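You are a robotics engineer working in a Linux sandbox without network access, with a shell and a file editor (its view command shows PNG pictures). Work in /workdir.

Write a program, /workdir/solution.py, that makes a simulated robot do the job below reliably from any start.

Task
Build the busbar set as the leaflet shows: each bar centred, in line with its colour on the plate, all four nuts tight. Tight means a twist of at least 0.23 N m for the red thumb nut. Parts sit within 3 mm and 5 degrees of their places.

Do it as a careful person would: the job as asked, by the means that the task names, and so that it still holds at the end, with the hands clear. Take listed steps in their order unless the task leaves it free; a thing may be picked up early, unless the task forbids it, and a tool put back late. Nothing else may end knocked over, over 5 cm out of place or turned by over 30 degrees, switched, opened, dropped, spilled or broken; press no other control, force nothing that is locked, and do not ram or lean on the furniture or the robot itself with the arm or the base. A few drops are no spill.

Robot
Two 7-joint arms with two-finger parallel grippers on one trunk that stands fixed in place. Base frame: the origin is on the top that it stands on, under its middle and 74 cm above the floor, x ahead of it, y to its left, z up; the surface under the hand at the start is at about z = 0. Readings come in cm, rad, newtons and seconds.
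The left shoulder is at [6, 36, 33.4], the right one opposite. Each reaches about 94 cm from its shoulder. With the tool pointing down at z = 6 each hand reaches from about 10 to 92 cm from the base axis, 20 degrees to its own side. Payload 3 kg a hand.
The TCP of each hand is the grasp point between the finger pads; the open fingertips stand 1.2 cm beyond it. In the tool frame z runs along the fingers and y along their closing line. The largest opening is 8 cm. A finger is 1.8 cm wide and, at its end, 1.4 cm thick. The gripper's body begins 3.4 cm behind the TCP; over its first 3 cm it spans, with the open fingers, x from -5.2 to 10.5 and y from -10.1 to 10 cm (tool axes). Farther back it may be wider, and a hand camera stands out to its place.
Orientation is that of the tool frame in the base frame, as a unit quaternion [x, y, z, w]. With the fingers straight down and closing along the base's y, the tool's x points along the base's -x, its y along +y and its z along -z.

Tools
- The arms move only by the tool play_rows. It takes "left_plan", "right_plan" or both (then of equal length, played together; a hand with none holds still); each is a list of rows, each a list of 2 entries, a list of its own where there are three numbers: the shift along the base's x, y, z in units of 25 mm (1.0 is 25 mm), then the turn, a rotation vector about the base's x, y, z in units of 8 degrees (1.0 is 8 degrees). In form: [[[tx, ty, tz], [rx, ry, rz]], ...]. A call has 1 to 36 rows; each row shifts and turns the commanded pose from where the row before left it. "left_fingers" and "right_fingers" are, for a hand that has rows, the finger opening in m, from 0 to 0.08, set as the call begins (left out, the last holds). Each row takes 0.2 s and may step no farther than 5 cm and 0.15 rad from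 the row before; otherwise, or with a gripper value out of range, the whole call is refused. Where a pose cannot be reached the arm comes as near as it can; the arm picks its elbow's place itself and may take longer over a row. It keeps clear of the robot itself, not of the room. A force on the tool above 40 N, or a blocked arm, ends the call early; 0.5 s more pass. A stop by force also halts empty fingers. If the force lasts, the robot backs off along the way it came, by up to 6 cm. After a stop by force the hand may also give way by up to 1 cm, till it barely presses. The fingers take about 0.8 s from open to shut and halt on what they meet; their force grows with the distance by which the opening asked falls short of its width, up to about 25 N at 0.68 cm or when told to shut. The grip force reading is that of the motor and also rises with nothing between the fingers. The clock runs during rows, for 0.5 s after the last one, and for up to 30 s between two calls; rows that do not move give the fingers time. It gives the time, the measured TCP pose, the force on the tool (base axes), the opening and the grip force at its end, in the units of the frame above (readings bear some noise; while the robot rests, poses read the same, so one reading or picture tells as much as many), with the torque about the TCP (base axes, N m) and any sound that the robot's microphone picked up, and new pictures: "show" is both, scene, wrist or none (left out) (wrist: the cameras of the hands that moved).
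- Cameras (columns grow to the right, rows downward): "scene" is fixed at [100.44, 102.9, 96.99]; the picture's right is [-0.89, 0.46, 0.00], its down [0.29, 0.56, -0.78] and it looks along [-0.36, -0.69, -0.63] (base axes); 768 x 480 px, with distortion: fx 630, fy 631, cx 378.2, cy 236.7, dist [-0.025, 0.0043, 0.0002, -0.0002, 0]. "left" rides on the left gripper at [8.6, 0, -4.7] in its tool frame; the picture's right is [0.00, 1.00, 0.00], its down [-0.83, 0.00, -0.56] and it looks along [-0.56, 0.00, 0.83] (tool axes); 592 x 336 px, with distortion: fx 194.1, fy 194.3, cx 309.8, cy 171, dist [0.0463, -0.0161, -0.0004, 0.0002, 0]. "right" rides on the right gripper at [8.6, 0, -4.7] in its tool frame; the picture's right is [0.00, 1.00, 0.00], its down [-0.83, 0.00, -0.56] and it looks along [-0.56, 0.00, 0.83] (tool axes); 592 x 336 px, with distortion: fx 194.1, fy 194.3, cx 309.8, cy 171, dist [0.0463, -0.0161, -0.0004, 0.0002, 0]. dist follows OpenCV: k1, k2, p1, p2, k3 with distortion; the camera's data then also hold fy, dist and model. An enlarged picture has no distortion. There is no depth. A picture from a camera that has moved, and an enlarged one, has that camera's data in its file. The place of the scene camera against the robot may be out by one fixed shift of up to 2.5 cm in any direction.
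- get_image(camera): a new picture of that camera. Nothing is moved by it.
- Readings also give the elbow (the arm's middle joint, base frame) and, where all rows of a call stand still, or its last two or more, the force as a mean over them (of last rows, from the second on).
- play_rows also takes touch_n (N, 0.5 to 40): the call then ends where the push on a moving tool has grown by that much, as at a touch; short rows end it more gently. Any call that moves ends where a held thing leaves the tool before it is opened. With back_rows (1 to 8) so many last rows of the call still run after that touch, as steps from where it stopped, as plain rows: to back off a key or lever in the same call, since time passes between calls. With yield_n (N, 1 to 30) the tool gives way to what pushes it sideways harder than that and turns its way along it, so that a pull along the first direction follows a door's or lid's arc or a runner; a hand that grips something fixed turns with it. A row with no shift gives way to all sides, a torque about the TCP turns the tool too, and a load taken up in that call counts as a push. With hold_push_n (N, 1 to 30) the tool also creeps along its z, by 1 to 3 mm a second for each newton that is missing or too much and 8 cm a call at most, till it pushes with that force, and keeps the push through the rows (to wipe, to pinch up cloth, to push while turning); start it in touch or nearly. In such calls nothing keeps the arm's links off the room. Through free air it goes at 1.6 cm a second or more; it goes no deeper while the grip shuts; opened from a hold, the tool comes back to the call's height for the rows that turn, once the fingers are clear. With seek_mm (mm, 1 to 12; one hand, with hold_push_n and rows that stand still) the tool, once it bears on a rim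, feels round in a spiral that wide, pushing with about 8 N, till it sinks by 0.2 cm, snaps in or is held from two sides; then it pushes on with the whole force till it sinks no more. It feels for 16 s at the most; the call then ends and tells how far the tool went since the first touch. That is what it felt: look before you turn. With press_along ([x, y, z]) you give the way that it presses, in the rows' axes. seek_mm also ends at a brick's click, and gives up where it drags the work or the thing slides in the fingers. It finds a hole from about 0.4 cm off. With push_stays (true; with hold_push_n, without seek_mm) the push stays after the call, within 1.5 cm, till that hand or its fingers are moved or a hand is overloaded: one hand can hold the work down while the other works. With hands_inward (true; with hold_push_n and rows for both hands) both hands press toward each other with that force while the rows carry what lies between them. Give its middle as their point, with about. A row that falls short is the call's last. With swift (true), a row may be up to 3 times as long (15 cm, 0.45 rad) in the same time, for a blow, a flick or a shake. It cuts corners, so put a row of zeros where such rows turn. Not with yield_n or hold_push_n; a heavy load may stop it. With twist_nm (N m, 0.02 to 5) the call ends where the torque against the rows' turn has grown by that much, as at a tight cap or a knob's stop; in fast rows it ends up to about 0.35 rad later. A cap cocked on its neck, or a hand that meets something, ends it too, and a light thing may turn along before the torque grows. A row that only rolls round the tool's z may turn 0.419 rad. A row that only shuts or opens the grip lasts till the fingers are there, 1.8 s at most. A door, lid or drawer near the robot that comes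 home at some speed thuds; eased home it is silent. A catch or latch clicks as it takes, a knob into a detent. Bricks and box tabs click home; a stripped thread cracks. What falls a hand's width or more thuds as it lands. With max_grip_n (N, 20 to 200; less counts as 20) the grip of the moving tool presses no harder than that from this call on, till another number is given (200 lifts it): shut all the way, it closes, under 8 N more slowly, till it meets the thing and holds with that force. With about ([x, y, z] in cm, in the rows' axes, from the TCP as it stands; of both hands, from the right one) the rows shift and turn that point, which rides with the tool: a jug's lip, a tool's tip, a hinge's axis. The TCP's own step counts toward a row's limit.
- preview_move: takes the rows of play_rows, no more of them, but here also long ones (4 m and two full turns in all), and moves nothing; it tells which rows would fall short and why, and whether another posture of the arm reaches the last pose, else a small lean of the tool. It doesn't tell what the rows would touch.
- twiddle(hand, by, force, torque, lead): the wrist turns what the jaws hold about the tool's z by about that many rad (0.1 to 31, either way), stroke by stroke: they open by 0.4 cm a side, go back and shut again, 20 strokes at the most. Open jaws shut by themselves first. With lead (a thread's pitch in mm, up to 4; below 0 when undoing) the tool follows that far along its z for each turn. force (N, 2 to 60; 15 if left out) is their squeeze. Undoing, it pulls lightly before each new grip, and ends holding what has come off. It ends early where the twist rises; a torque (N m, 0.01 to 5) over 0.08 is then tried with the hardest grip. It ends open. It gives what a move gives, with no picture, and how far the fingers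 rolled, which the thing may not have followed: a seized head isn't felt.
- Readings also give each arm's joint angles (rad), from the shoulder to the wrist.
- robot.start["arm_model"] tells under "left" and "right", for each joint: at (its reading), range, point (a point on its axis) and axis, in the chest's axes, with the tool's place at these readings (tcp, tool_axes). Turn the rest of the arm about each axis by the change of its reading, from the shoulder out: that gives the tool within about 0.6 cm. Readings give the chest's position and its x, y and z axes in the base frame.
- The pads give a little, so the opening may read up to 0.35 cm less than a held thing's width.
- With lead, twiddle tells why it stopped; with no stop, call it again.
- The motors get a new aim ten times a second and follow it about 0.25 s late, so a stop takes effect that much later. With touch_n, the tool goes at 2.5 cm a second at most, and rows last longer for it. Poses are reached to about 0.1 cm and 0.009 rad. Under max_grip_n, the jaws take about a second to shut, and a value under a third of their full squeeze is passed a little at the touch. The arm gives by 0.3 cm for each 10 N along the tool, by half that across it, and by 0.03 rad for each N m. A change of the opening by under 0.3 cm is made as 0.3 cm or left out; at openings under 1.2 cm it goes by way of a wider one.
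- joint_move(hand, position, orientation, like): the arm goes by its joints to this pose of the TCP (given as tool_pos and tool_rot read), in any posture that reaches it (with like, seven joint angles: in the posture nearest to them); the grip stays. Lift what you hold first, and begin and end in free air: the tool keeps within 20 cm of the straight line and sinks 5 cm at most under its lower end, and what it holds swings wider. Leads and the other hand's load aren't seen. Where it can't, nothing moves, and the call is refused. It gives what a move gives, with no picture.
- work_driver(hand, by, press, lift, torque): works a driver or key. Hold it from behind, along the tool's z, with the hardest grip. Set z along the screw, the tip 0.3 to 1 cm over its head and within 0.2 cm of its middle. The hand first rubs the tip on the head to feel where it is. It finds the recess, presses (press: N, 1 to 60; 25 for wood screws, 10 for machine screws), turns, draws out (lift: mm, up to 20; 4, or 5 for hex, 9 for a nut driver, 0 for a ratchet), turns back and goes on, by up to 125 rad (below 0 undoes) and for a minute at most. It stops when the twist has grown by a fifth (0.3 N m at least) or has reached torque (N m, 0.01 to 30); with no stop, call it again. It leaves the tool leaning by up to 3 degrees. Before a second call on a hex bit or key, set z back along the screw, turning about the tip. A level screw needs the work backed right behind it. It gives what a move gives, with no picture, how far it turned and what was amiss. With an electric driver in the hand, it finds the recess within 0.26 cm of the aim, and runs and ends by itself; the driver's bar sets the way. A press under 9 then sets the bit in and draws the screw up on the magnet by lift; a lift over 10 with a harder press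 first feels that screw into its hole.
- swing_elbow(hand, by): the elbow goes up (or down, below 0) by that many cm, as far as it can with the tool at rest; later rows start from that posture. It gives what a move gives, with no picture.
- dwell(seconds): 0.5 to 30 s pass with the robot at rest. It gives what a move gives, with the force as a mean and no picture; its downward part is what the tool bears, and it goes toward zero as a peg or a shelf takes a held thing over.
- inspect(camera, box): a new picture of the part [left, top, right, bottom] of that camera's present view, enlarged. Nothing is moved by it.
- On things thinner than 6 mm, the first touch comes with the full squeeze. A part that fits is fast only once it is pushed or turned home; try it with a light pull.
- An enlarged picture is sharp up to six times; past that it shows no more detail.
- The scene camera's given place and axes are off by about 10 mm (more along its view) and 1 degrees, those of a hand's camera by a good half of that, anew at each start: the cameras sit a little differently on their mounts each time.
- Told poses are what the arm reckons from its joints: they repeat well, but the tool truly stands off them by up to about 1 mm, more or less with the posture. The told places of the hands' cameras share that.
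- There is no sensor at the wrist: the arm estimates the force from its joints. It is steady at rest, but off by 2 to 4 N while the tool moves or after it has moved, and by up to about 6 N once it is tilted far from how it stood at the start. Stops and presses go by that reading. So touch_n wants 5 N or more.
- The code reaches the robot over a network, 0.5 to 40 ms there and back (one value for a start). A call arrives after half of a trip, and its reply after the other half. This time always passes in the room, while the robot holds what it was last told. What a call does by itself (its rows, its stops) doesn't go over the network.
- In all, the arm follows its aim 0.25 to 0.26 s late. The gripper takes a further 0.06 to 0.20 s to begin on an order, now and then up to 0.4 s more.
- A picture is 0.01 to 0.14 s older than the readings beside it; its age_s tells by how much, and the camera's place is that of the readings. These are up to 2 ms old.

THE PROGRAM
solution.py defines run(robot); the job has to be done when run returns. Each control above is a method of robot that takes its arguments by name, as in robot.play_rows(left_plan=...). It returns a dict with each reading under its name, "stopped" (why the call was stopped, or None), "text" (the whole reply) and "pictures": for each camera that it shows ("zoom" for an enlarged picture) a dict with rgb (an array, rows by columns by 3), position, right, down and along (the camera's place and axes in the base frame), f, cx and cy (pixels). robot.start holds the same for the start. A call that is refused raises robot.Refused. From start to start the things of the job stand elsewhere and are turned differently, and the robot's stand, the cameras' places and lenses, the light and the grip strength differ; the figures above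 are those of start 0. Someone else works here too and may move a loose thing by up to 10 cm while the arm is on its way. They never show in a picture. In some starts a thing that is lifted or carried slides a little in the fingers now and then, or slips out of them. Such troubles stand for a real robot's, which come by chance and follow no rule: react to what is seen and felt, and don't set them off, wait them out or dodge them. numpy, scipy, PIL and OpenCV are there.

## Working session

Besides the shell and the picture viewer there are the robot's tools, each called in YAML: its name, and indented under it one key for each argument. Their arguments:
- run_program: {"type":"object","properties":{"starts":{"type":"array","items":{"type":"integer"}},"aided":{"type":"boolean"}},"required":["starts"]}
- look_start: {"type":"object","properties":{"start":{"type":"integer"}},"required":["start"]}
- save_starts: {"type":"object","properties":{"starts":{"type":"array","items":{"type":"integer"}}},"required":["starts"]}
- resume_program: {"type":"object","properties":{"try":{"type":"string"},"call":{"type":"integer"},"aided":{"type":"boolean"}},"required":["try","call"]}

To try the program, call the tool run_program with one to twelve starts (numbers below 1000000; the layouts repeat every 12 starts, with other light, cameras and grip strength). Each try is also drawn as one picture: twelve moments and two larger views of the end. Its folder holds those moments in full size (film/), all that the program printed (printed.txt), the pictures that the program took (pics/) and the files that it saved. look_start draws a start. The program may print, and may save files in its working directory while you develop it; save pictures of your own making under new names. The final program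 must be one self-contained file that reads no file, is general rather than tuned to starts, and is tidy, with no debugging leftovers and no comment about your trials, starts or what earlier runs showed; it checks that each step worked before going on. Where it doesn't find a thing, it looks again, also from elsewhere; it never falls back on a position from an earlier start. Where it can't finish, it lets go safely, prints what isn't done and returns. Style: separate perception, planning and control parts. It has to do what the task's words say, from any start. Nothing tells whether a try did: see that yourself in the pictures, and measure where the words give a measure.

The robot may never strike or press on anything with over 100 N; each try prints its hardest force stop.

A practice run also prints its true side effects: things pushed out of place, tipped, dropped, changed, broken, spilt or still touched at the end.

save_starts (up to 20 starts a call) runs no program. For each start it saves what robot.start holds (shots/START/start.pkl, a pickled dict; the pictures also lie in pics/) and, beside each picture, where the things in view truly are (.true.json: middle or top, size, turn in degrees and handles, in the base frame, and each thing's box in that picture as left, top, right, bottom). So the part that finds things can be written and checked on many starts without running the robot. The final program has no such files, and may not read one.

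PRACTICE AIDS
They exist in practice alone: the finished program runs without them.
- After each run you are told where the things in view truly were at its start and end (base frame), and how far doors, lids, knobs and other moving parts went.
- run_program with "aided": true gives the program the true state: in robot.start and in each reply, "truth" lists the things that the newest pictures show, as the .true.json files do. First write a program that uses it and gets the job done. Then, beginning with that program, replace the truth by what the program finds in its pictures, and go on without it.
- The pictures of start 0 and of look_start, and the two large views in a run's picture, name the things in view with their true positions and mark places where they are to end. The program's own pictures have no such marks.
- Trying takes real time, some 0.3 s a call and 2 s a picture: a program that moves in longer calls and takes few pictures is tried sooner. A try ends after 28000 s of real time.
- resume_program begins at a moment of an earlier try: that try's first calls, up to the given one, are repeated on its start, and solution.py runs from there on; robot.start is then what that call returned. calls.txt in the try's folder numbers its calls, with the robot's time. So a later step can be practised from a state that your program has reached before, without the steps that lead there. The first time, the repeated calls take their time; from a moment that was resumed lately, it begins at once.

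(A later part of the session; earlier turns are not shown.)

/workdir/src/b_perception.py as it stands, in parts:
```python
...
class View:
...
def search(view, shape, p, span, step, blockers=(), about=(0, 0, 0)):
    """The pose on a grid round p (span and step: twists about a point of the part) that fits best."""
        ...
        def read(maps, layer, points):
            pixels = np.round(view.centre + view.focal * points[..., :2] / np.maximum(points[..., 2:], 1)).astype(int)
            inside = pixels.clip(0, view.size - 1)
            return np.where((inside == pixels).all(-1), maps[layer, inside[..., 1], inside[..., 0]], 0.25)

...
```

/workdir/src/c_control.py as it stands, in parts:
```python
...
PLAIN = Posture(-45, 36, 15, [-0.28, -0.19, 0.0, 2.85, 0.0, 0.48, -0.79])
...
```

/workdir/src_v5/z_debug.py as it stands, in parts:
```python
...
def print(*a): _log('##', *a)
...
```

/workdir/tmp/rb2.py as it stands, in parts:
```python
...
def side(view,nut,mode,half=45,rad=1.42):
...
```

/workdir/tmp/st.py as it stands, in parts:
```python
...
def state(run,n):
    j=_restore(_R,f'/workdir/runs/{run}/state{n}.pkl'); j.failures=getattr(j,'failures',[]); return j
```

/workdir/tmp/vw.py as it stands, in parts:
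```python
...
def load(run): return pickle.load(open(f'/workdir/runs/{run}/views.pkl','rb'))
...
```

```bash
cd /workdir && cat src/z_debug.py exp_slip.py exp.py; cat tmp/ev.sh tmp/lg.sh; tmp/ev.sh 047 | cut -c1-220 | tail -100
```

```text
# ---------------- debug layer (never in the final program) ----------------
import pickle as _pk, re as _re, sys as _sys, time as _time, builtins as _bi, traceback as _tb
np.set_printoptions(precision=2, suppress=True, linewidth=200)
_VIEWS = []
_LOG = open('log.txt', 'w')
_T0 = _time.time()
def _log(*a): _bi.print(*a, file=_LOG, flush=True)
def print(*a): _log('##', *a)
DEBUG = print
def _p(p): return f"({p[0,3]:.2f},{p[1,3]:.2f},{p[2,3]:.2f}|" + ",".join(f"{a:.2f}" for a in Rotation.from_matrix(p[:3,:3]).as_euler('ZYX',degrees=True)) + ")"
def _f(f): return f"{_p(f.pose)} q{f.quality:.2f} c{f.colour:.2f} s{f.seen:.2f} e{f.error[:3]}"
_oi = View.__init__
def _vi(self, picture, mount, balance, blockers=()):
    _oi(self, picture, mount, balance, blockers); self.n = len(_VIEWS)
    d = {k: v for k, v in picture.items() if k != 'rgb'}
    d.update(jpg=cv2.imencode('.jpg', picture['rgb'], [cv2.IMWRITE_JPEG_QUALITY, 97, cv2.IMWRITE_JPEG_SAMPLING_FACTOR, cv2.IMWRITE_JPEG_SAMPLING_FACTOR_444])[1], mount=mount.copy(), balance=np.array(balance), fits=[])
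    _VIEWS.append(d)
View.__init__ = _vi
_ol = Arm.look
def _look(self, points=None):
    v = _ol(self, points); _VIEWS[-1].update(hand=self.side, tool=self.pose.copy(), opening=self.opening, time=self.reply['time'], by=_sys._getframe(1).f_code.co_name)
    _log(f"    view {v.n} {self.side} f{v.focal:.0f} noise {v.noise:.1f} {_VIEWS[-1]['by']}"); return v
Arm.look = _look
_orf = refine
def refine(views, shape, p, doubt, blockers=(), *a, **k):
    f = _orf(views, shape, p, doubt, blockers, *a, **k)
    for v in views: _VIEWS[v.n]['fits'].append(dict(shape=shape.name, start=p, pose=f.pose, q=f.quality, c=f.colour, s=f.seen, e=f.error, blockers=[tuple(b) for b in blockers]))
    st = [x.name for x in _tb.extract_stack(limit=5)]
    if ('locate' not in st and 'fit_any_way' not in st) or merit(f) > (0.5 if 'locate' in st else 2): _log(f"      fit {shape.name} {_f(f)} d{untwist(inverse(p) @ f.pose) * [1,1,1,57.3,57.3,57.3]}")
    return f
_olf = locate_fallen
def locate_fallen(*a):
    r = _olf(*a)
    for f in r[:3]: _log(f"      fallen {_f(f)}")
    return r
_ot = Arm.take
def _take(self, reply):
    ok = _ot(self, reply)
    extra = [l for l in reply['text'].split('\n') if not l.startswith(('left_', 'right_', 'left joints', 'right joints', 'time', 'chest', 'stopped in', 'truth'))]
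    st = _re.sub(r'\(\w+ hand\)|; the commanded pose.*', '', reply['stopped'] or '').replace('the force on the tool changed by as much as was asked', 'TOUCH')
    _log(f"    #{_N[0]} t{reply['time']:.1f} {self.side[0]} {_p(self.pose @ FLIP)} w{self.opening:.2f} F{self.force} M{np.array(reply[self.side + '_wrist_torque'])} {'' if self.posture is PLAIN and reply[self.side + '_elbow'][2] > 48 else str(np.array(self.joints)) + ' EL' + str(reply[self.side + '_elbow'])} {'STOP ' + st if st else ''} {extra or ''}")
    return ok
Arm.take = _take
_N = [0]; _TRUE = []
class _Robot:
    def __init__(self, r): self._r = r; self.start = r.start; self.Refused = r.Refused; self._truth(r.start)
    def _truth(self, rep):
        t = rep.get('truth')
        if isinstance(t, dict): t = t.get('things') or [x for v in t.values() for x in (v['things'] if isinstance(v, dict) else v)]
        for x in t or []:
            k = (x['name'], tuple(x.get('centre', ())), x.get('yaw'), x.get('tilt'))
            if k not in _TRUE: _TRUE.append(k); _log('        TRUTH', *k)
    def __getattr__(self, n):
        def call(**k):
            _N[0] += 1
            try: rep = getattr(self._r, n)(**k)
            except self.Refused as e: _log('REFUSED', n, e); raise
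            self._truth(rep); return rep
        return call
_SH = {s.name: s for s in [JIG, LEAFLET, RACK, COLUMN, *GRIPS]}
class _P(_pk.Pickler):
    def persistent_id(self, o):
        if isinstance(o, Shape): return ('shape', o.name)
        if isinstance(o, Posture): return ('posture', ([PLAIN] + TUCKED).index(o))
        if isinstance(o, _Robot): return ('robot',)
        if isinstance(o, type) and globals().get(o.__name__) is o: return ('cls', o.__name__)
def _dump(job, name):
    try:
        with open(name, 'wb') as f: _P(f).dump(job)
    except Exception as e: _log('DUMP FAILED', e)
def _restore(robot, name):
    class U(_pk.Unpickler):
        def persistent_load(self, i): return _SH[i[1]] if i[0] == 'shape' else ([PLAIN] + TUCKED)[i[1]] if i[0] == 'posture' else robot if i[0] == 'robot' else globals()[i[1]]
    job = U(open(name, 'rb')).load()
    for a in job.arms: a.take(robot.start)
    return job
def _wrap(cls, name):
    o = getattr(cls, name)
    def w(self, *a, **k):
        if name in ('fill', 'tighten_all'): _dump(self, f'state{_N[0]}.pkl'); _save()
        d = [f"{x.arm.side} {_p(x.part.pose)} hold{x.hold[:3,3]} open{x.opening:.2f} room{x.room:.2f}" if isinstance(x, Grasp) else x.name if isinstance(x, Seat) else '' for x in a]
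        _log(f"{'=====' if name == 'fill' else '  >'} {name} call {_N[0]} real {_time.time() - _T0:.0f}", *d)
        r = o(self, *a, **k)
        if name == 'measure' and r is not None: _log('      offset', _p(r))
        if name == 'look_at_held': _log('      hold', _p(self.held.hold @ FLIP))
        return r
    setattr(cls, name, w)
for _n in ('fill', 'approach', 'take', 'insert', 'align', 'release', 'confirm', 'look_at_held', 'tighten', 'nudge', 'run_down', 'recover', 'hand_over', 'put_down', 'search_round', 'make_room', 'tighten_all', 'review', 'measure'):
    if hasattr(Job, _n): _wrap(Job, _n)
def _save(): _pk.dump(_VIEWS, open('views.pkl', 'wb'))
_orun = run
def _main(robot): _orun(robot)
def run(robot):
    try: _main(_Robot(robot))
    except Exception: _log(_tb.format_exc()); _bi.print(_tb.format_exc()[-200:])
    finally:
        _save(); _LOG.close()
        _bi.print(''.join([l for l in open('log.txt') if l.startswith('##')][-1:])[-150:], f'real {_time.time() - _T0:.0f}')
def _truths(arm):
    t=arm.reply.get('truth') or []
    if isinstance(t, dict): t = t.get('things') or [x for v in t.values() for x in (v['things'] if isinstance(v, dict) else v)]
    return t
def _slip(job, seat, rng, mode):
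    arm=job.held.arm; jig=job.jigs[arm.side]
    if mode=='roll':
        tool=plan_clearing(arm,seat.shape,job.held.hold,0,job.obstacles(job.held.part)); tool[0,3]=min(tool[0,3],58)
        if seat.shape.size[1]<1 and arm.posture is PLAIN and rng.random()<.6: tool=raised(arm.pose,-2.5)
        job.go(arm,raised(tool,9)); ang=rng.choice([-1,1])*(50 if seat.shape.size[1]>1 else 28)
        arm.move(raised(tool,10-tool[2,3])@pose(roll=ang)); arm.set_fingers(arm.opening+3); arm.rise(3)
    else:
        place=seat.pose@plan_turn(arm,seat.shape,jig@seat.pose,job.held.hold,placed_boxes(LEAFLET.bulk,job.leaflet))
        goal=raised(jig@place,CARRY-(jig@place)[2,3])@job.held.hold
        if arm.posture is not PLAIN: goal=arm.gate(arm.posture)
        rows=arm.rows_through(plan_route(arm.pose,goal,goal[2,3],job.leaflet if arm.posture is PLAIN else None),4.0)
        n=int(rng.integers(1,min(len(rows),5 if mode=='early' else 99)+1)); arm.play(rows[:n]); arm.play((rows[n:]+[STILL]*3)[:3],arm.opening+0.6)
    arm.play([STILL]*3); arm.set_fingers(0); print('EMULATED',mode,seat.name)
def _arm_slips(robot, plan):
    rng=np.random.default_rng(int(abs(robot.start['left_tool_pos'][0])*1000)); oi=Job.insert; done=set()
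    def insert(self, seat):
        if seat.name not in done:
            done.add(seat.name); mode=plan(self,seat,rng)
            if mode: _slip(self,seat,rng,mode)
        return oi(self,seat)
    Job.insert=insert
def _main(robot):
    _arm_slips(robot, lambda job,seat,rng: 'any' if rng.random()<(0.6 if seat.shape is NUT else 0.3) else None)
    Job.tighten_all=lambda self: None
    _orun(robot)
#!/bin/bash
# events of a batch
for d in /workdir/runs/$1_start*; do echo "--- ${d##*/}: $(grep -E '^##|REFUSED|Traceback|STOP' $d/log.txt | grep -vE 'mm from its place|^##     nut|TOUCH|torque asked|run down|   ends|it sank and bears|: bears' | sed -E 's/^ +(#[0-9]+) t[0-9.]+ (. \([^|]*)\|.*STOP (stopped in row [0-9]+ )?/\1 \2) /; s/\[.stops so.*//; s/^## //' | cut -c1-130 | head -${2:-14} | tr '\n' ';')"; done
#!/bin/bash
# tmp/lg.sh RUN from to : log between calls
awk -v a=$2 -v b=$3 '/^    #[0-9]+ t/{n=substr($1,2)+0} n>=a&&n<=b' /workdir/runs/$1/log.txt | grep -vE "${4:-^xxx}" | sed -E 's/ e\[[^]]*\]//; s/ d\[[^]]*\]//; s/ M\[[^]]*\]//; s/ t[0-9.]+ / /; s/ real [0-9]+//; s/ +/ /g; s/noise [0-9.]+ //' | cut -c1-170
--- 047_start45: EMULATED any red bar;red bar: the red bar has slipped out of the fingers; trying again;EMULATED any black bar;black bar: the black bar has slipped out of the fingers; trying again;EMULATED any barrier 1;
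--- 047_start46: EMULATED any barrier 1;barrier 1: the barrier has slipped out of the fingers; trying again;EMULATED any shroud;shroud: the shroud has slipped out of the fingers; trying again;shroud: the shroud is not wh
--- 047_start47: EMULATED any right support;right support: the support has slipped out of the fingers; trying again;EMULATED any black bar;black bar: the black bar has slipped out of the fingers; trying again;EMULATED an
--- 047_start48: EMULATED any nut 1;nut 1: the nut has slipped out of the fingers; trying again;EMULATED any nut 2;nut 2: the nut has slipped out of the fingers; trying again;EMULATED any nut 3;nut 3: the nut has slipped
--- 047_start49: EMULATED any black bar;black bar: the black bar has slipped out of the fingers; trying again;EMULATED any barrier 1;barrier 1: the barrier has slipped out of the fingers; trying again;EMULATED any barrie
--- 047_start50: EMULATED any blue bar;blue bar: the blue bar has slipped out of the fingers; trying again;EMULATED any left clamp;left clamp: the clamp has slipped out of the fingers; trying again;left clamp: the finger
--- 047_start53: EMULATED any left support;left support: the support has slipped out of the fingers; trying again;EMULATED any black bar;black bar: the black bar has slipped out of the fingers; trying again;#236 r (37.84
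```

```bash
cd /workdir && tmp/ev.sh 047 30 | grep -A0 start53 | tr ';' '\n'; tmp/lg.sh 047_start53 205 240 'TRUTH|fit '
```

```text
--- 047_start53: EMULATED any left support
left support: the support has slipped out of the fingers
 trying again
EMULATED any black bar
black bar: the black bar has slipped out of the fingers
 trying again
#236 r (37.84,-40.85,15.95) : the arm was blocked ['the right forearm leant on something, up to 53 N', 'hardest press of base, tru
barrier 1: the hand did not get over the barrier
 trying again
EMULATED any barrier 1
barrier 1: the barrier has slipped out of the fingers
 trying again
EMULATED any barrier 2
barrier 2: the barrier has slipped out of the fingers
 trying again
barrier 2: the fingers missed the barrier
 trying again
barrier 2: the fingers missed the barrier
 trying again
barrier 2: the fingers missed the barrier
 trying again
barrier 2: the fingers missed the barrier
 trying again
barrier 2: the fingers missed the barrier
 trying again
barrier 2: the fingers missed the barrier
 trying again
barrier 2: the fingers missed the barrier
 trying again
barrier 2: the fingers met something on their way to the barrier
 trying again
barrier 2: the fingers missed the barrier
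 trying again
Stopped: too many mishaps in one step. Not done: barrier 2, barrier 3, right clamp, left clamp, shroud, nut 1, nut 2, nut 3, nut 4

 #206 r (50.59,5.67,18.99|-0.02,19.70,-0.12) w7.94 F[ 0.7 1.5 -3.6] [ 2.85 -1.09 -1.82 1.68 -0.77 1.42 1.2 ] EL[36.1, -36.51, 46.2] 
 view 63 right f185 look_round
 #208 r (51.28,5.23,18.99|10.26,19.77,0.04) w7.94 F[ 1.7 0.7 -1.3] [ 2.85 -1.38 -1.6 1.59 -1.06 1.69 1.14] EL[38.11, -36.9, 39.3] ['right hand out of reach, approached as
 fallen (49.76,-3.04,3.11|90.58,-0.16,-7.21) q0.99 c0.91 s1.00
 fallen (39.39,-3.48,3.17|90.68,-0.04,0.11) q0.97 c0.48 s0.65
 fallen (48.94,-2.95,-0.79|82.17,-3.30,-9.81) q0.60 c0.81 s0.38
 #209 r (50.54,-12.01,19.02|0.10,20.15,-0.10) w7.94 F[ 1.2 1.6 -1.5] [ 2.32 -1.38 -1.53 2.02 -1.06 1.66 1.2 ] EL[33.21, -52.99, 39.6] 
 view 64 right f392 look_round
 #211 r (50.62,6.00,19.03|-0.06,19.92,-0.36) w7.94 F[ 1.8 -0.7 -2.1] [ 2.83 -1.38 -1.6 1.63 -1.04 1.62 1.32] EL[38.1, -37.49, 39.3] 
 view 65 right f396 look_round
 #213 r (51.17,5.67,19.01|7.55,19.85,-0.08) w7.94 F[ 0.7 1.1 -0.5] [ 2.86 -1.39 -1.59 1.59 -1.07 1.68 1.19] EL[38.21, -36.8, 38.91] ['right hand out of reach, approached 
 fallen (49.56,-3.05,3.11|90.57,-0.22,-0.01) q0.93 c0.91 s0.94
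 fallen (44.65,-3.44,0.06|80.95,-2.98,-3.65) q0.38 c0.52 s0.58
 fallen (48.75,-3.32,-1.47|79.27,0.01,-0.04) q0.00 c0.00 s0.00
===== fill call 213 black bar right (49.56,-3.05,3.11|90.57,-0.22,-0.01) hold[0. 0. 1.9] open1.80 room0.30
 > make_room call 213 right (49.56,-3.05,3.11|90.57,-0.22,-0.01) hold[0. 0. 1.9] open1.80 room0.30
 > approach call 213 right (49.56,-3.05,3.11|90.57,-0.22,-0.01) hold[0. 0. 1.9] open1.80 room0.30
 #214 r (49.58,-3.06,15.98|90.32,-0.32,-0.00) w1.86 F[ 1.2 0.1 -1.1] [ 2.47 -1.44 -1.55 2.12 -1.45 1.51 -0.13] EL[35.61, -49.01, 37.8] 
 #215 r (49.55,-3.07,7.20|90.81,-0.16,-0.00) w1.86 F[0.2 1.2 0.5] [ 2.51 -1.43 -1.75 2.11 -1.54 1.34 -0.13] EL[36.21, -48.2, 36.31] 
 view 66 right f198 aim
 > take call 216 right (49.56,-3.14,3.12|90.50,-0.27,-0.01) hold[0. 0. 1.9] open1.80 room0.30
 #217 r (49.47,-3.12,7.20|90.32,-0.16,-0.00) w1.86 F[1.1 2. 0.3] [ 2.5 -1.43 -1.75 2.11 -1.54 1.34 -0.12] EL[36.1, -48.3, 36.31] 
 #218 r (49.50,-3.08,5.03|90.32,-0.16,-0.00) w1.86 F[2.3 1.5 0.8] [ 2.52 -1.45 -1.8 2.1 -1.58 1.31 -0.11] EL[36.28, -47.91, 35.5] 
 #219 r (49.53,-3.09,5.04|90.40,-0.16,-0.00) w0.48 F[3.6 1.1 0.6] [ 2.52 -1.45 -1.8 2.1 -1.58 1.31 -0.12] EL[36.28, -47.91, 35.5] 
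 #220 r (49.49,-3.15,7.52|90.32,-0.16,-0.00) w0.48 F[-0.1 0.1 -6. ] [ 2.5 -1.43 -1.75 2.12 -1.54 1.35 -0.12] EL[36.08, -48.32, 36.3] 
 > insert call 220 black bar
 #221 r (49.66,-3.31,11.91|90.89,-0.16,-0.16) w0.48 F[ 0.8 -0.5 -4.2] [ 2.48 -1.4 -1.66 2.13 -1.47 1.4 -0.14] EL[35.71, -48.81, 38.09] 
 > look_at_held call 221
 view 67 right f185 look_at_held
 hold (0.05,-0.01,1.92|-0.10,-0.03,0.01)
 #223 r (49.56,-3.25,6.35|90.41,0.24,0.24) w0.48 F[ 2.6 -0.2 -4. ] [ 2.51 -1.44 -1.77 2.1 -1.55 1.34 -0.12] EL[36.21, -48.09, 35.91] 
 > align call 223 
 > look_at_held call 223
 view 68 right f185 look_at_held
 hold (0.05,-0.01,1.92|-0.07,-0.05,0.01)
 #225 r (49.58,-3.29,6.46|90.32,-0.08,-0.08) w0.48 F[ 1.4 -0.5 -4.7] [ 2.5 -1.44 -1.76 2.11 -1.56 1.33 -0.12] EL[36.11, -48.31, 35.9] 
 > look_at_held call 225
 view 69 right f185 look_at_held
 hold (0.05,-0.01,1.91|-0.06,-0.02,-0.00)
 #227 r (49.57,-3.27,5.06|90.41,-0.24,-0.08) w0.48 F[1.6 0.4 0.3] [ 2.51 -1.45 -1.79 2.1 -1.58 1.32 -0.12] EL[36.28, -48.1, 35.38] 
 > release call 227
 #228 r (49.57,-3.27,4.93|90.65,-0.24,-0.08) w1.47 F[ 1. 0.1 -1.6] [ 2.51 -1.45 -1.8 2.1 -1.58 1.31 -0.12] EL[36.3, -48.11, 35.29] 
 #229 r (49.58,-3.35,7.88|90.65,-0.24,-0.08) w1.47 F[ 4.3 -1.5 -1.4] [ 2.49 -1.43 -1.74 2.12 -1.54 1.35 -0.13] EL[36.0, -48.5, 36.39] 
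 > confirm call 229 black bar
 > measure call 229 black bar
 #230 r (49.64,-3.33,16.02|0.35,14.36,0.04) w7.97 F[ 2.8 -1.4 0. ] [ 2.52 -1.29 -1.64 1.98 -1.1 1.46 1.29] EL[35.72, -47.01, 41.5] 
 view 70 right f185 measure
 view 71 right f963 measure
 view 72 right f977 measure
## ends [0.1 0.08] 0.97 0.86
 offset (0.09,-0.00,-0.00|-0.03,0.20,-0.11)
## black bar: 0.9 mm from its place
===== fill call 233 barrier 1 right (37.97,-40.13,0.74|84.34,-0.01,0.03) hold[0. 0. 4.65] open1.60 room0.30
 > make_room call 233 right (37.97,-40.13,0.74|84.34,-0.01,0.03) hold[0. 0. 4.65] open1.60 room0.30
 > approach call 233 right (37.97,-40.13,0.74|84.34,-0.01,0.03) hold[0. 0. 4.65] open1.60 room0.30
 #234 r (37.90,-40.22,16.04|84.68,13.65,-0.15) w7.97 F[ 4.9 -0.3 -2.3] [ 1.24 -1.42 -1.4 2.83 -1.49 1.68 -0.56] EL[3.49, -68.0, 39.59] ['the right forearm leant on someth
 view 73 right f185 follow
 #236 r (37.84,-40.85,15.95|84.32,1.30,-0.06) w1.63 F[ 0.9 -1.4 -0.3] [ 1.07 -1.45 -1.44 2.83 -1.42 1.51 -0.7 ] EL[-1.71, -67.31, 38.49] STOP stopped in row 4 : the arm w
## barrier 1: the hand did not get over the barrier; trying again
 > recover call 236 
 > search_round call 236 
 #237 r (44.10,-49.81,19.01|0.02,20.28,0.12) w7.95 F[ 0.8 1.8 -1.7] [ 1.32 -1.17 -1.48 2.35 -1.04 1.66 0.5 ] EL[6.89, -65.89, 46.51] ['heard: thud, thud', 'hardest press 
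 view 74 right f185 look_round
 #239 r (43.97,-31.78,19.01|-0.12,19.92,-0.02) w7.95 F[ 0.9 -0.1 -2.3] [ 1.64 -1.14 -1.47 2.43 -0.93 1.53 0.87] EL[16.3, -63.59, 47.51] ['hardest press of base, trunk or 
 view 75 right f185 look_round
```

```bash
cd /workdir && tmp/lg.sh 047_start53 60 206 'TRUTH|fit |view|fallen|hold |  > ' | grep -nE "EL\[|=====|##" | cut -c1-200 | head -40; grep -c "EL\[" runs/04[267]*/log.txt
```

```text
10:## EMULATED any left support
11:## left support: the support has slipped out of the fingers; trying again
20:===== fill call 83 left support right (50.86,1.38,4.82|169.59,-14.65,-177.24) hold[-4.2 -0. 0.9] open4.10 room0.30
56:## left support: 0.3 mm from its place
57:===== fill call 125 red bar right (50.55,-41.34,0.78|84.33,-0.05,0.01) hold[0. 0. 1.9] open1.80 room0.30
71:## ends [ 0.02 -0.06] 0.96 0.86
73:## red bar: 0.6 mm from its place
74:===== fill call 145 yellow bar right (58.88,-42.25,0.81|84.27,-0.03,-0.14) hold[0. 0. 1.9] open1.80 room0.30
89:## ends [0.14 0.1 ] 0.96 0.71
91:## yellow bar: 1.5 mm from its place
92:===== fill call 167 blue bar right (46.36,-40.98,0.76|84.28,-0.11,0.00) hold[0. 0. 1.9] open1.80 room0.30
108:## ends [0.16 0.1 ] 0.98 0.86
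110:## blue bar: 1.6 mm from its place
111:===== fill call 190 black bar right (54.73,-41.81,0.79|84.46,-0.06,-0.10) hold[0. 0. 1.9] open1.80 room0.30
123:## EMULATED any black bar
124:## black bar: the black bar has slipped out of the fingers; trying again
126: #206 r (50.59,5.67,18.99|-0.02,19.70,-0.12) w7.94 F[ 0.7 1.5 -3.6] [ 2.85 -1.09 -1.82 1.68 -0.77 1.42 1.2 ] EL[36.1, -36.51, 46.2] 
runs/042_start25/log.txt:29
runs/042_start27/log.txt:32
runs/042_start28/log.txt:17
runs/042_start30/log.txt:29
runs/042_start32/log.txt:3
runs/042_start33/log.txt:41
runs/042_start36/log.txt:13
runs/042_start37/log.txt:29
runs/046_start30/log.txt:30
runs/046_start38/log.txt:86
runs/046_start39/log.txt:25
runs/046_start40/log.txt:55
runs/046_start41/log.txt:33
runs/046_start42/log.txt:31
runs/046_start43/log.txt:52
runs/046_start44/log.txt:4
runs/047_start45/log.txt:58
runs/047_start46/log.txt:64
runs/047_start47/log.txt:61
runs/047_start48/log.txt:19
runs/047_start49/log.txt:79
runs/047_start50/log.txt:91
runs/047_start53/log.txt:60
```

```bash
cd /workdir && cat > tmp/wound.py <<'E'
import re,glob,sys
for d in sorted(glob.glob('/workdir/runs/0[34][0-9]_start*')):
    try: L=open(d+'/log.txt').read().split('\n')
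    except: continue
    lo=[];lean=[];oor=0
    for l in L:
        m=re.match(r'\s+#(\d+) t\S+ (\w) \(([^|]*)\|.*?\] (\[[^\]]*\]) EL\[([^\]]*)\]',l)
        if 'leant' in l: lean.append(l.split()[0])
        if 'out of reach' in l: oor+=1
        if m:
            try: q=[float(x) for x in m.group(4)[1:-1].split()]
            except: continue
            if len(q)==7 and q[5]>0 and abs(q[4])<1.9: lo.append((m.group(1),m.group(2),float(m.group(5).split(',')[2])))
    if lo or lean or oor: print(d.split('/')[-1],len(lo),lo[:1],min([x[2] for x in lo],default=0),'lean',lean[:4],'oor',oor)
E
python3 tmp/wound.py
```

```text
033_start10 11 [('113', 'r', 65.29)] 44.9 lean [] oor 0
033_start11 6 [('46', 'l', 47.09)] 42.8 lean [] oor 0
033_start12 3 [('182', 'l', 65.2)] 65.2 lean [] oor 0
033_start13 7 [('172', 'r', 65.4)] 42.8 lean [] oor 0
033_start21 3 [('108', 'r', 65.29)] 65.29 lean [] oor 0
033_start8 1 [('194', 'l', 44.5)] 44.5 lean [] oor 0
034_start3 49 [('40', 'r', 47.79)] 33.11 lean [] oor 18
034_start5 8 [('40', 'r', 47.01)] 37.51 lean [] oor 1
034_start7 30 [('53', 'r', 45.39)] 32.6 lean [] oor 2
034_start8 7 [('320', 'l', 47.13)] 33.51 lean [] oor 1
035_start5 4 [('41', 'l', 33.29)] 32.8 lean [] oor 0
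035_start8 9 [('41', 'l', 33.12)] 32.89 lean [] oor 2
036_start3 25 [('42', 'l', 45.5)] 45.5 lean [] oor 0
036_start5 24 [('40', 'r', 47.01)] 42.1 lean [] oor 0
037_start3 1 [('19', 'l', 46.5)] 46.5 lean [] oor 0
038_start3 2 [('19', 'l', 47.41)] 47.39 lean [] oor 0
039_start24 3 [('255', 'l', 65.1)] 65.1 lean [] oor 0
039_start26 17 [('139', 'r', 65.39)] 44.41 lean [] oor 0
039_start29 9 [('40', 'r', 47.01)] 47.01 lean [] oor 0
039_start31 9 [('169', 'r', 65.41)] 45.11 lean [] oor 0
039_start34 23 [('130', 'r', 65.41)] 43.41 lean [] oor 1
039_start35 9 [('42', 'l', 46.29)] 46.29 lean [] oor 0
042_start25 9 [('186', 'r', 65.3)] 45.2 lean ['#400'] oor 0
042_start27 12 [('42', 'l', 45.51)] 45.5 lean [] oor 0
042_start28 8 [('40', 'r', 46.59)] 46.59 lean [] oor 0
042_start30 9 [('42', 'l', 46.09)] 46.09 lean [] oor 0
042_start32 3 [('380', 'l', 45.31)] 45.31 lean [] oor 0
042_start33 11 [('177', 'r', 65.4)] 46.71 lean [] oor 0
042_start36 3 [('274', 'l', 65.1)] 65.1 lean [] oor 0
042_start37 9 [('183', 'r', 65.29)] 46.0 lean [] oor 0
046_start30 9 [('43', 'l', 46.01)] 46.01 lean [] oor 0
046_start38 24 [('158', 'r', 65.29)] 44.51 lean [] oor 0
046_start39 14 [('41', 'r', 47.78)] 45.31 lean [] oor 0
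046_start40 15 [('41', 'r', 46.79)] 28.8 lean [] oor 0
046_start41 9 [('41', 'r', 47.02)] 47.01 lean [] oor 0
046_start42 10 [('63', 'l', 46.1)] 46.01 lean [] oor 0
046_start43 15 [('275', 'r', 65.31)] 46.1 lean [] oor 0
046_start44 4 [('591', 'l', 45.98)] 45.98 lean [] oor 0
047_start45 17 [('228', 'r', 65.29)] 46.11 lean [] oor 0
047_start46 18 [('136', 'r', 64.9)] 47.21 lean [] oor 1
047_start47 39 [('43', 'l', 46.2)] 38.31 lean [] oor 26
047_start48 8 [('265', 'l', 65.11)] 34.5 lean [] oor 0
047_start49 24 [('228', 'r', 65.29)] 44.79 lean [] oor 0
047_start50 32 [('64', 'r', 46.71)] 43.6 lean [] oor 0
047_start53 49 [('41', 'r', 46.99)] 35.29 lean ['#234', '#236'] oor 4
```

```bash
cd /workdir && grep -E "leant" runs/042_start25/log.txt | cut -c1-420; tmp/lg.sh 042_start25 392 402 'TRUTH|fit |view|fallen|hold ' | cut -c1-200; echo; grep -E "#(20[0-6]|19[0-9]) " runs/047_start53/log.txt | cut -c1-160; sed -n 120,130p runs/047_start53/calls.txt | cut -c1-300
```

```text
    #400 t1035.1 r (45.06,-48.07,30.01|45.28,-0.32,-0.13) w4.55 F[ 0.3 -0.9  0.6] M[ 0.07  0.16 -0.03]   ['the right upper arm leant on something, up to 6 N']
 #393 r (51.27,-16.39,8.89|55.28,0.26,0.00) w2.94 F[-1.1 -1.6 1.2] STOP stopped in row 6 : TOUCH 
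 > run_down call 393 nut 3
 #395 r (51.27,-16.41,8.57|-114.59,0.19,-0.29) w4.55 F[ 0. -0.5 0.2] ['fingers rolled: 15.533', 'strokes: 7']
 #396 r (51.27,-16.41,8.34|-114.65,0.07,0.32) w4.55 F[ 0.5 -2.3 -1.3] ['fingers rolled: 12.566', 'strokes: 5']
 #397 r (51.25,-16.48,8.32|-112.84,-0.06,0.51) w4.55 F[-0.3 -0.2 -0.5] ['fingers rolled: 2.059', 'strokes: 2']
 #399 r (51.19,-16.45,11.29|-112.84,-0.06,0.51) w4.55 F[-1.2 -1.2 -1.2] 
===== fill call 399 nut 4 left (67.68,6.21,-0.01|-60.00,0.00,-0.01) hold[0. 0. 1.55] open4.20 room0.30
 > make_room call 399 left (67.68,6.21,-0.01|-60.00,0.00,-0.01) hold[0. 0. 1.55] open4.20 room0.30
 > approach call 399 left (67.68,6.21,-0.01|-60.00,0.00,-0.01) hold[0. 0. 1.55] open4.20 room0.30
 #400 r (45.06,-48.07,30.01|45.28,-0.32,-0.13) w4.55 F[ 0.3 -0.9 0.6] ['the right upper arm leant on something, up to 6 N']
 #401 r (45.04,-48.02,30.04|45.54,-0.26,0.02) w4.55 F[-0.5 -0.5 -1.4] 
 #402 l (67.70,6.23,16.01|-59.94,13.95,0.04) w7.96 F[ 1.1 0.3 -0.6] 

    #191 t383.3 r (54.68,-41.83,16.08|84.63,14.00,0.16) w8.00 F[ 2.8  3.5 -0.7] M[-0.32  0.42  0.01]   
    #193 t385.1 r (54.70,-41.79,15.96|84.16,0.10,0.40) w1.82 F[ 2.   0.6 -2.1] M[-0.15  0.38  0.16]   
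    #194 t389.4 r (54.65,-41.81,7.24|84.16,-0.24,0.09) w1.82 F[-0.1  1.2 -3.5] M[-0.17  0.12  0.2 ]   
    #196 t390.4 r (54.65,-41.82,7.24|84.16,-0.24,0.09) w1.82 F[-0.1  1.1 -3.5] M[-0.16  0.11  0.2 ]   
    #197 t393.5 r (54.64,-41.81,2.77|84.32,0.15,-0.17) w1.82 F[ 1.1  0.3 -0.4] M[0.02 0.08 0.08]   
    #198 t394.6 r (54.63,-41.82,2.77|84.16,0.15,-0.17) w0.48 F[ 1.3 -0.1 -0.3] M[0.06 0.1  0.08]   
    #199 t396.1 r (54.64,-41.85,5.19|84.16,0.15,-0.17) w0.48 F[-0.5  0.6 -3.3] M[-0.09 -0.01  0.02]   
    #200 t399.4 r (49.61,-3.32,11.93|90.49,-0.16,-0.16) w0.48 F[ 2.4 -0.5 -3.8] M[0.02 0.18 0.1 ]   
    #201 t400.9 r (49.61,-3.34,11.95|91.13,-0.32,-0.17) w1.09 F[ 2.8 -1.1 -1.4] M[0.09 0.27 0.13]   
    #202 t402.0 r (49.61,-3.34,11.95|91.13,-0.32,-0.17) w1.09 F[ 2.9 -1.  -1.4] M[0.07 0.28 0.14]   
    #203 t402.9 r (49.61,-3.34,11.94|91.13,-0.32,-0.17) w0.00 F[ 3.  -1.  -1.4] M[0.07 0.29 0.14]   
    #204 t406.8 r (50.62,-12.36,19.03|-0.44,20.15,0.15) w7.94 F[ 0.4  0.2 -1.7] M[ 0.02  0.17 -0.01]   
    #206 t408.8 r (50.59,5.67,18.99|-0.02,19.70,-0.12) w7.94 F[ 0.7  1.5 -3.6] M[-0.22  0.17  0.19] [ 2.85 -1.09 -1.82  1.68 -0.77  1.42  1.2 ] EL[36.1, -36.51,
120 269.0 s inspect
121 274.9 s play_rows
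122 275.8 s play_rows
123 277.1 s play_rows
124 279.2 s play_rows
125 279.2 s inspect
126 282.8 s play_rows
127 282.8 s inspect
128 285.4 s play_rows
129 289.7 s play_rows
130 289.7 s inspect
```

```bash
cd /workdir && tmp/lg.sh 047_start53 83 128 'TRUTH|fit |view|fallen|hold ' | cut -c1-175 | head -70; python3 - <<'E'
import pickle
s=pickle.load(open('/workdir/shots/500/start.pkl','rb'))
m=s['arm_model']['right']
for k in m: print(k,m[k])
E
```

```text
 #84 l (44.98,48.11,29.99|-45.03,-0.19,-0.17) w8.00 F[ 1.5 -1.1 -1.2] 
 #85 l (44.98,48.11,29.98|-45.03,-0.09,-0.21) w8.00 F[ 1.7 -0.9 -1.2] 
 #86 r (55.71,0.64,15.97|169.67,-14.73,2.96) w4.14 F[ 2.7 -1.1 -0.4] 
 #87 r (55.78,0.65,7.08|169.73,-14.55,2.47) w4.14 F[3.5 0.9 0. ] 
 > take call 88 right (50.84,1.34,4.91|169.55,-14.81,-177.26) hold[-4.2 -0. 0.9] open4.10 room0.30
 #89 r (55.69,0.57,7.07|169.07,-14.84,3.05) w4.14 F[ 3.3 0.7 -2.1] 
 #90 r (54.59,0.52,3.02|168.96,-14.85,2.95) w4.14 F[3.2 1.3 0. ] 
 #91 r (54.60,0.52,3.02|168.96,-14.85,2.95) w2.80 F[3.8 1.4 0.1] 
 #92 r (54.60,0.59,5.52|169.11,-14.87,2.70) w2.80 F[ 0.9 0. -3.1] 
 > hand_over call 92
 #93 r (50.76,-0.35,23.61|0.32,-0.13,45.18) w2.80 F[ 1.1 1.9 -4.8] 
 > look_at_held call 93
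 #95 l (60.72,10.93,34.34|-179.85,0.06,44.67) w4.40 F[-1.3 1.1 1.1] 
 #96 l (60.69,2.51,25.76|-179.82,0.42,45.13) w4.40 F[-0.2 3.8 2.2] 
 > take call 97 left (54.98,-0.95,24.11|-179.53,-0.18,134.95) hold[-5.8 0.5 1.3] open4.40 room0.00
 #98 l (60.78,2.58,25.74|-179.26,-0.31,45.03) w4.40 F[-1. 2.2 2.4] 
 #99 l (60.75,0.38,23.52|-179.26,-0.31,45.03) w4.40 F[-0.5 2.9 1.7] 
 #100 l (60.76,0.38,23.52|-179.26,-0.31,45.03) w2.59 F[-0.4 2.7 2. ] 
 #101 r (50.77,-0.34,23.60|0.32,-0.13,45.03) w4.80 F[ 1.4 1.8 -2.4] 
 #102 r (50.77,-10.95,34.17|0.17,-0.19,45.03) w4.80 F[ 1.2 0.8 -3.2] 
 > hand_over call 102
 #103 r (45.04,-48.00,30.00|44.92,-0.19,0.17) w4.80 F[ 1.1 2.1 -0.8] 
 #104 r (45.07,-47.97,29.99|44.92,-0.19,0.17) w4.80 F[ 1.3 2.9 -0.2] 
 #105 l (49.23,0.33,23.67|0.27,0.24,-45.03) w2.59 F[0.3 3. 2.3] 
 > look_at_held call 105
 #107 r (58.47,-11.59,34.96|-179.64,0.03,-44.92) w4.50 F[ 1.4 0.5 -2. ] 
 #108 r (58.51,-3.12,26.44|-179.57,-0.44,-45.18) w4.50 F[ 2.9 -0.1 -2.2] 
 > take call 109 right (55.02,1.01,22.42|-179.78,-0.16,-44.89) hold[-3.4 0. 2.75] open4.60 room0.00
 #110 r (58.41,-3.02,26.42|-179.60,-0.08,-44.77) w4.50 F[ 3.3 -0.4 -3.3] 
 #111 r (58.45,-1.01,24.41|-179.60,-0.08,-44.77) w4.50 F[ 2.5 2.7 -1.6] 
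 #112 r (58.43,-1.02,24.38|179.94,-0.15,-44.77) w2.78 F[ 2.8 2.4 -2. ] 
 #113 l (49.26,0.33,23.68|0.17,0.19,-45.03) w4.61 F[0.4 2.9 2.1] 
 #114 l (49.28,10.93,34.29|0.17,0.19,-45.03) w4.61 F[-0.8 2.1 0.8] 
 > insert call 114 left support
 #115 l (44.93,48.02,30.01|-45.28,-0.30,-0.12) w4.61 F[ 1.9 -1.3 -0.7] 
 #116 l (44.92,48.01,30.01|-45.28,-0.34,-0.23) w4.61 F[2.4 1.4 0.3] 
 #117 r (41.02,5.07,12.81|0.57,-0.12,0.11) w2.78 F[1.8 0.2 0.1] 
 > look_at_held call 117
 #119 r (41.03,5.04,11.44|0.69,-0.11,-0.00) w2.78 F[ 0. 0.5 -1. ] 
 > align call 119 
 > look_at_held call 119
 #121 r (41.00,5.07,4.05|0.57,-0.00,0.11) w2.78 F[1.5 1.7 0.6] 
 > release call 121
 #122 r (41.01,5.07,4.05|0.92,-0.23,0.46) w3.47 F[1.4 1.5 0.5] 
 #123 r (41.02,5.06,7.05|0.92,-0.23,0.46) w3.47 F[ 2.7 -0.6 -2.5] 
 > confirm call 123 left support
 > measure call 123 left support
 #124 r (41.04,5.07,16.05|1.13,14.25,-0.21) w7.98 F[ 1.3 0.9 -0.9] 
 offset (-0.00,-0.01,-0.02|0.39,0.03,-0.00)
## left support: 0.3 mm from its place
===== fill call 125 red bar right (50.55,-41.34,0.78|84.33,-0.05,0.01) hold[0. 0. 1.9] open1.80 room0.30
 > make_room call 125 right (50.55,-41.34,0.78|84.33,-0.05,0.01) hold[0. 0. 1.9] open1.80 room0.30
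 > approach call 125 right (50.55,-41.34,0.78|84.33,-0.05,0.01) hold[0. 0. 1.9] open1.80 room0.30
 #126 r (50.44,-41.38,15.95|84.43,13.74,-0.10) w7.98 F[ 1.3 0.6 -0.1] 
 #128 r (50.50,-41.33,16.02|84.00,0.09,0.08) w1.82 F[ 1.4 1.6 -0.5] 
at [0.00524, -0.22899, 0.0089, 2.34764, 0.00244, 1.02259, 0.01274]
range [[-2.86234, 2.86234], [-1.72788, 1.72788], [-2.86234, 2.86234], [0.10472, 3.03687], [-2.86234, 2.86234], [-0.57596, 3.12414], [-3.64774, 2.07694]]
point [[6.0, -36.0, 0.0], [6.0, -36.0, 0.0], [-1.17, -36.04, 30.78], [6.86, -35.92, 32.65], [43.94, -35.44, 19.69], [43.94, -35.44, 19.69], [52.74, -35.33, 8.99]]
axis [[0.0, 0.0, 1.0], [-0.0052, 1.0, 0.0], [-0.2269, -0.0012, 0.9739], [-0.0138, 0.9999, -0.002], [0.8535, 0.0107, -0.5209], [-0.0126, 0.9999, 0.0], [0.0004, 0.0, -1.0]]
slides [False, False, False, False, False, False, False]
tcp [52.74, -35.32, -1.01]
tool_axes [[-1.0, 0.0001, -0.0004], [0.0001, 1.0, 0.0], [0.0004, 0.0, -1.0]]
```

```bash
cd /workdir && ls runs/047_start53 runs/047_start53/film | head -40
```

```text
runs/047_start53:
calls.txt
film
film.png
log.txt
pics
printed.txt
solution.py
state125.pkl
state145.pkl
state167.pkl
state190.pkl
state213.pkl
state233.pkl
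state248.pkl
state273.pkl
state307.pkl
state332.pkl
state34.pkl
state352.pkl
state372.pkl
state392.pkl
state412.pkl
state432.pkl
state452.pkl
state472.pkl
state492.pkl
state56.pkl
state83.pkl
views.pkl

runs/047_start53/film:
00_0s.png
01_45s.png
02_72s.png
03_125s.png
04_188s.png
05_240s.png
06_336s.png
07_417s.png
```

```bash
cd /workdir/tmp && cat st.py; cat > q3.py <<'E'
exec(open('st.py').read())
import glob,re,sys
for run in sys.argv[1:]:
  for d in sorted(glob.glob(f'/workdir/runs/{run}*')):
    out=[]
    for n in sorted(int(re.search(r'state(\d+)',f).group(1)) for f in glob.glob(d+'/state*.pkl')):
        try: j=state(d.split('/')[-1],n)
        except Exception as e: continue
        a=j.active
        if a.posture is PLAIN: out.append(f"{a.side[0]}{a.joints[2]:.1f}")
        else: out.append('T')
    print(d.split('/')[-1],' '.join(out))
E
python3 q3.py 047 042
```

```text
"""load a saved job state offline"""
import os,sys,pickle
os.chdir('/workdir/tmp'); exec(compile(open('/workdir/solution.py').read(),'sol','exec'),globals()); import builtins; print=builtins.print
class _R: start=pickle.load(open('/workdir/shots/0/start.pkl','rb'))
def state(run,n):
    j=_restore(_R,f'/workdir/runs/{run}/state{n}.pkl'); j.failures=getattr(j,'failures',[]); return j
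047_start45 r0.1 r0.1 r0.1 r0.1 r0.1 r0.1 r0.1 r0.1 r0.1 r0.1 l0.1 r0.1 l0.1 l0.1 l0.1 l0.1 l0.1 l0.1 l0.1 l0.1 r0.1 r0.1 r0.1 r0.1
047_start46 r0.1 r0.1 r0.1 r0.1 r0.1 r0.1 r0.1 r0.1 r0.1 r0.1 l0.1 l0.1 l0.1 r0.1 r0.1 r0.1 l0.1 l0.1 l0.1 r0.1 r0.1 r0.1
047_start47 r0.1 l0.1 l0.1 l0.1 r0.1 r0.1 r0.1 r0.1 r0.1 r0.1 l0.1 l0.1 l0.1 r0.1 r0.1 l0.1 r0.1 l0.1 l0.1 l0.1 l0.1 l0.1 l0.1 l0.1 r0.1 r0.1 r0.1
047_start48 r0.1 l0.1 l0.1 r0.1 r0.1 r0.1 r0.1 r0.1 r0.1 r0.1 l0.1 l0.1 l0.1 l0.1 r0.1 r0.1 r0.1 r0.1 r0.1
047_start49 r0.1 r0.1 r0.1 r0.1 r0.1 r0.1 r0.1 r0.1 r0.1 l0.1 r0.1 r0.1 l0.1 l0.1 l0.1 l0.1 l0.1 r0.1 r0.1 l0.1 l0.1 l0.1
047_start50 r0.1 r0.1 r0.1 r0.1 r0.1 r0.1 r0.1 r0.1 r0.1 r0.1 r0.1 l0.1 l0.1 l0.1 l0.1 l0.1 l0.1 r0.1 l0.1 r0.1 l0.1
047_start53 r0.1 r0.1 l0.1 r0.1 r0.1 r0.1 r0.1 r0.1 r0.1 r0.1 r0.1 r0.1 r0.1 r0.1 r0.1 r0.1 r0.1 r0.1 r0.1 r0.1 l0.1
042_start25 r0.1 r0.1 r0.1 r0.1 r0.1 r0.1 r0.1 r0.1 r0.1 r0.1 l0.1 l0.1 l0.1 l0.1 r0.1 r0.1 l0.1
042_start27 r0.1 l0.1 r0.1 r0.1 r0.1 r0.1 r0.1 r0.1 r0.1 r0.1 l0.1 l0.1 l0.1 l0.1 r0.1 r0.1 l0.1
042_start28 r0.1 r0.1 r0.1 r0.1 r0.1 r0.1 r0.1 r0.1 r0.1 r0.1 l0.1 l0.1 l0.1 l0.1 r0.1 r0.1 l0.1
042_start30 r0.1 l0.1 r0.1 r0.1 r0.1 r0.1 r0.1 r0.1 r0.1 r0.1 l0.1 r0.1 r0.1 r0.1 r0.1 r0.1 r0.1 r0.1 r0.1 r0.1 r0.1
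042_start32 r0.1 r0.1 r0.1 r0.1 r0.1 r0.1 r0.1 r0.1 r0.1 r0.1 r0.1 l0.1 l0.1 l0.1 l0.1 r0.1 r0.1 l0.1
042_start33 r0.1 r0.1 r0.1 r0.1 r0.1 r0.1 r0.1 r0.1 r0.1 r0.1 l0.1 l0.1 l0.1 l0.1 l0.1 r0.1 r0.1 l0.1
042_start36 r0.1 l0.1 l0.1 r0.1 r0.1 r0.1 r0.1 r0.1 r0.1 r0.1 l0.1 l0.1 l0.1 l0.1 r0.1 r0.1 l0.1
042_start37 r0.1 r0.1 r0.1 r0.1 r0.1 r0.1 r0.1 r0.1 r0.1 r0.1 l0.1 l0.1 l0.1 l0.1 r0.1 r0.1 l0.1
```

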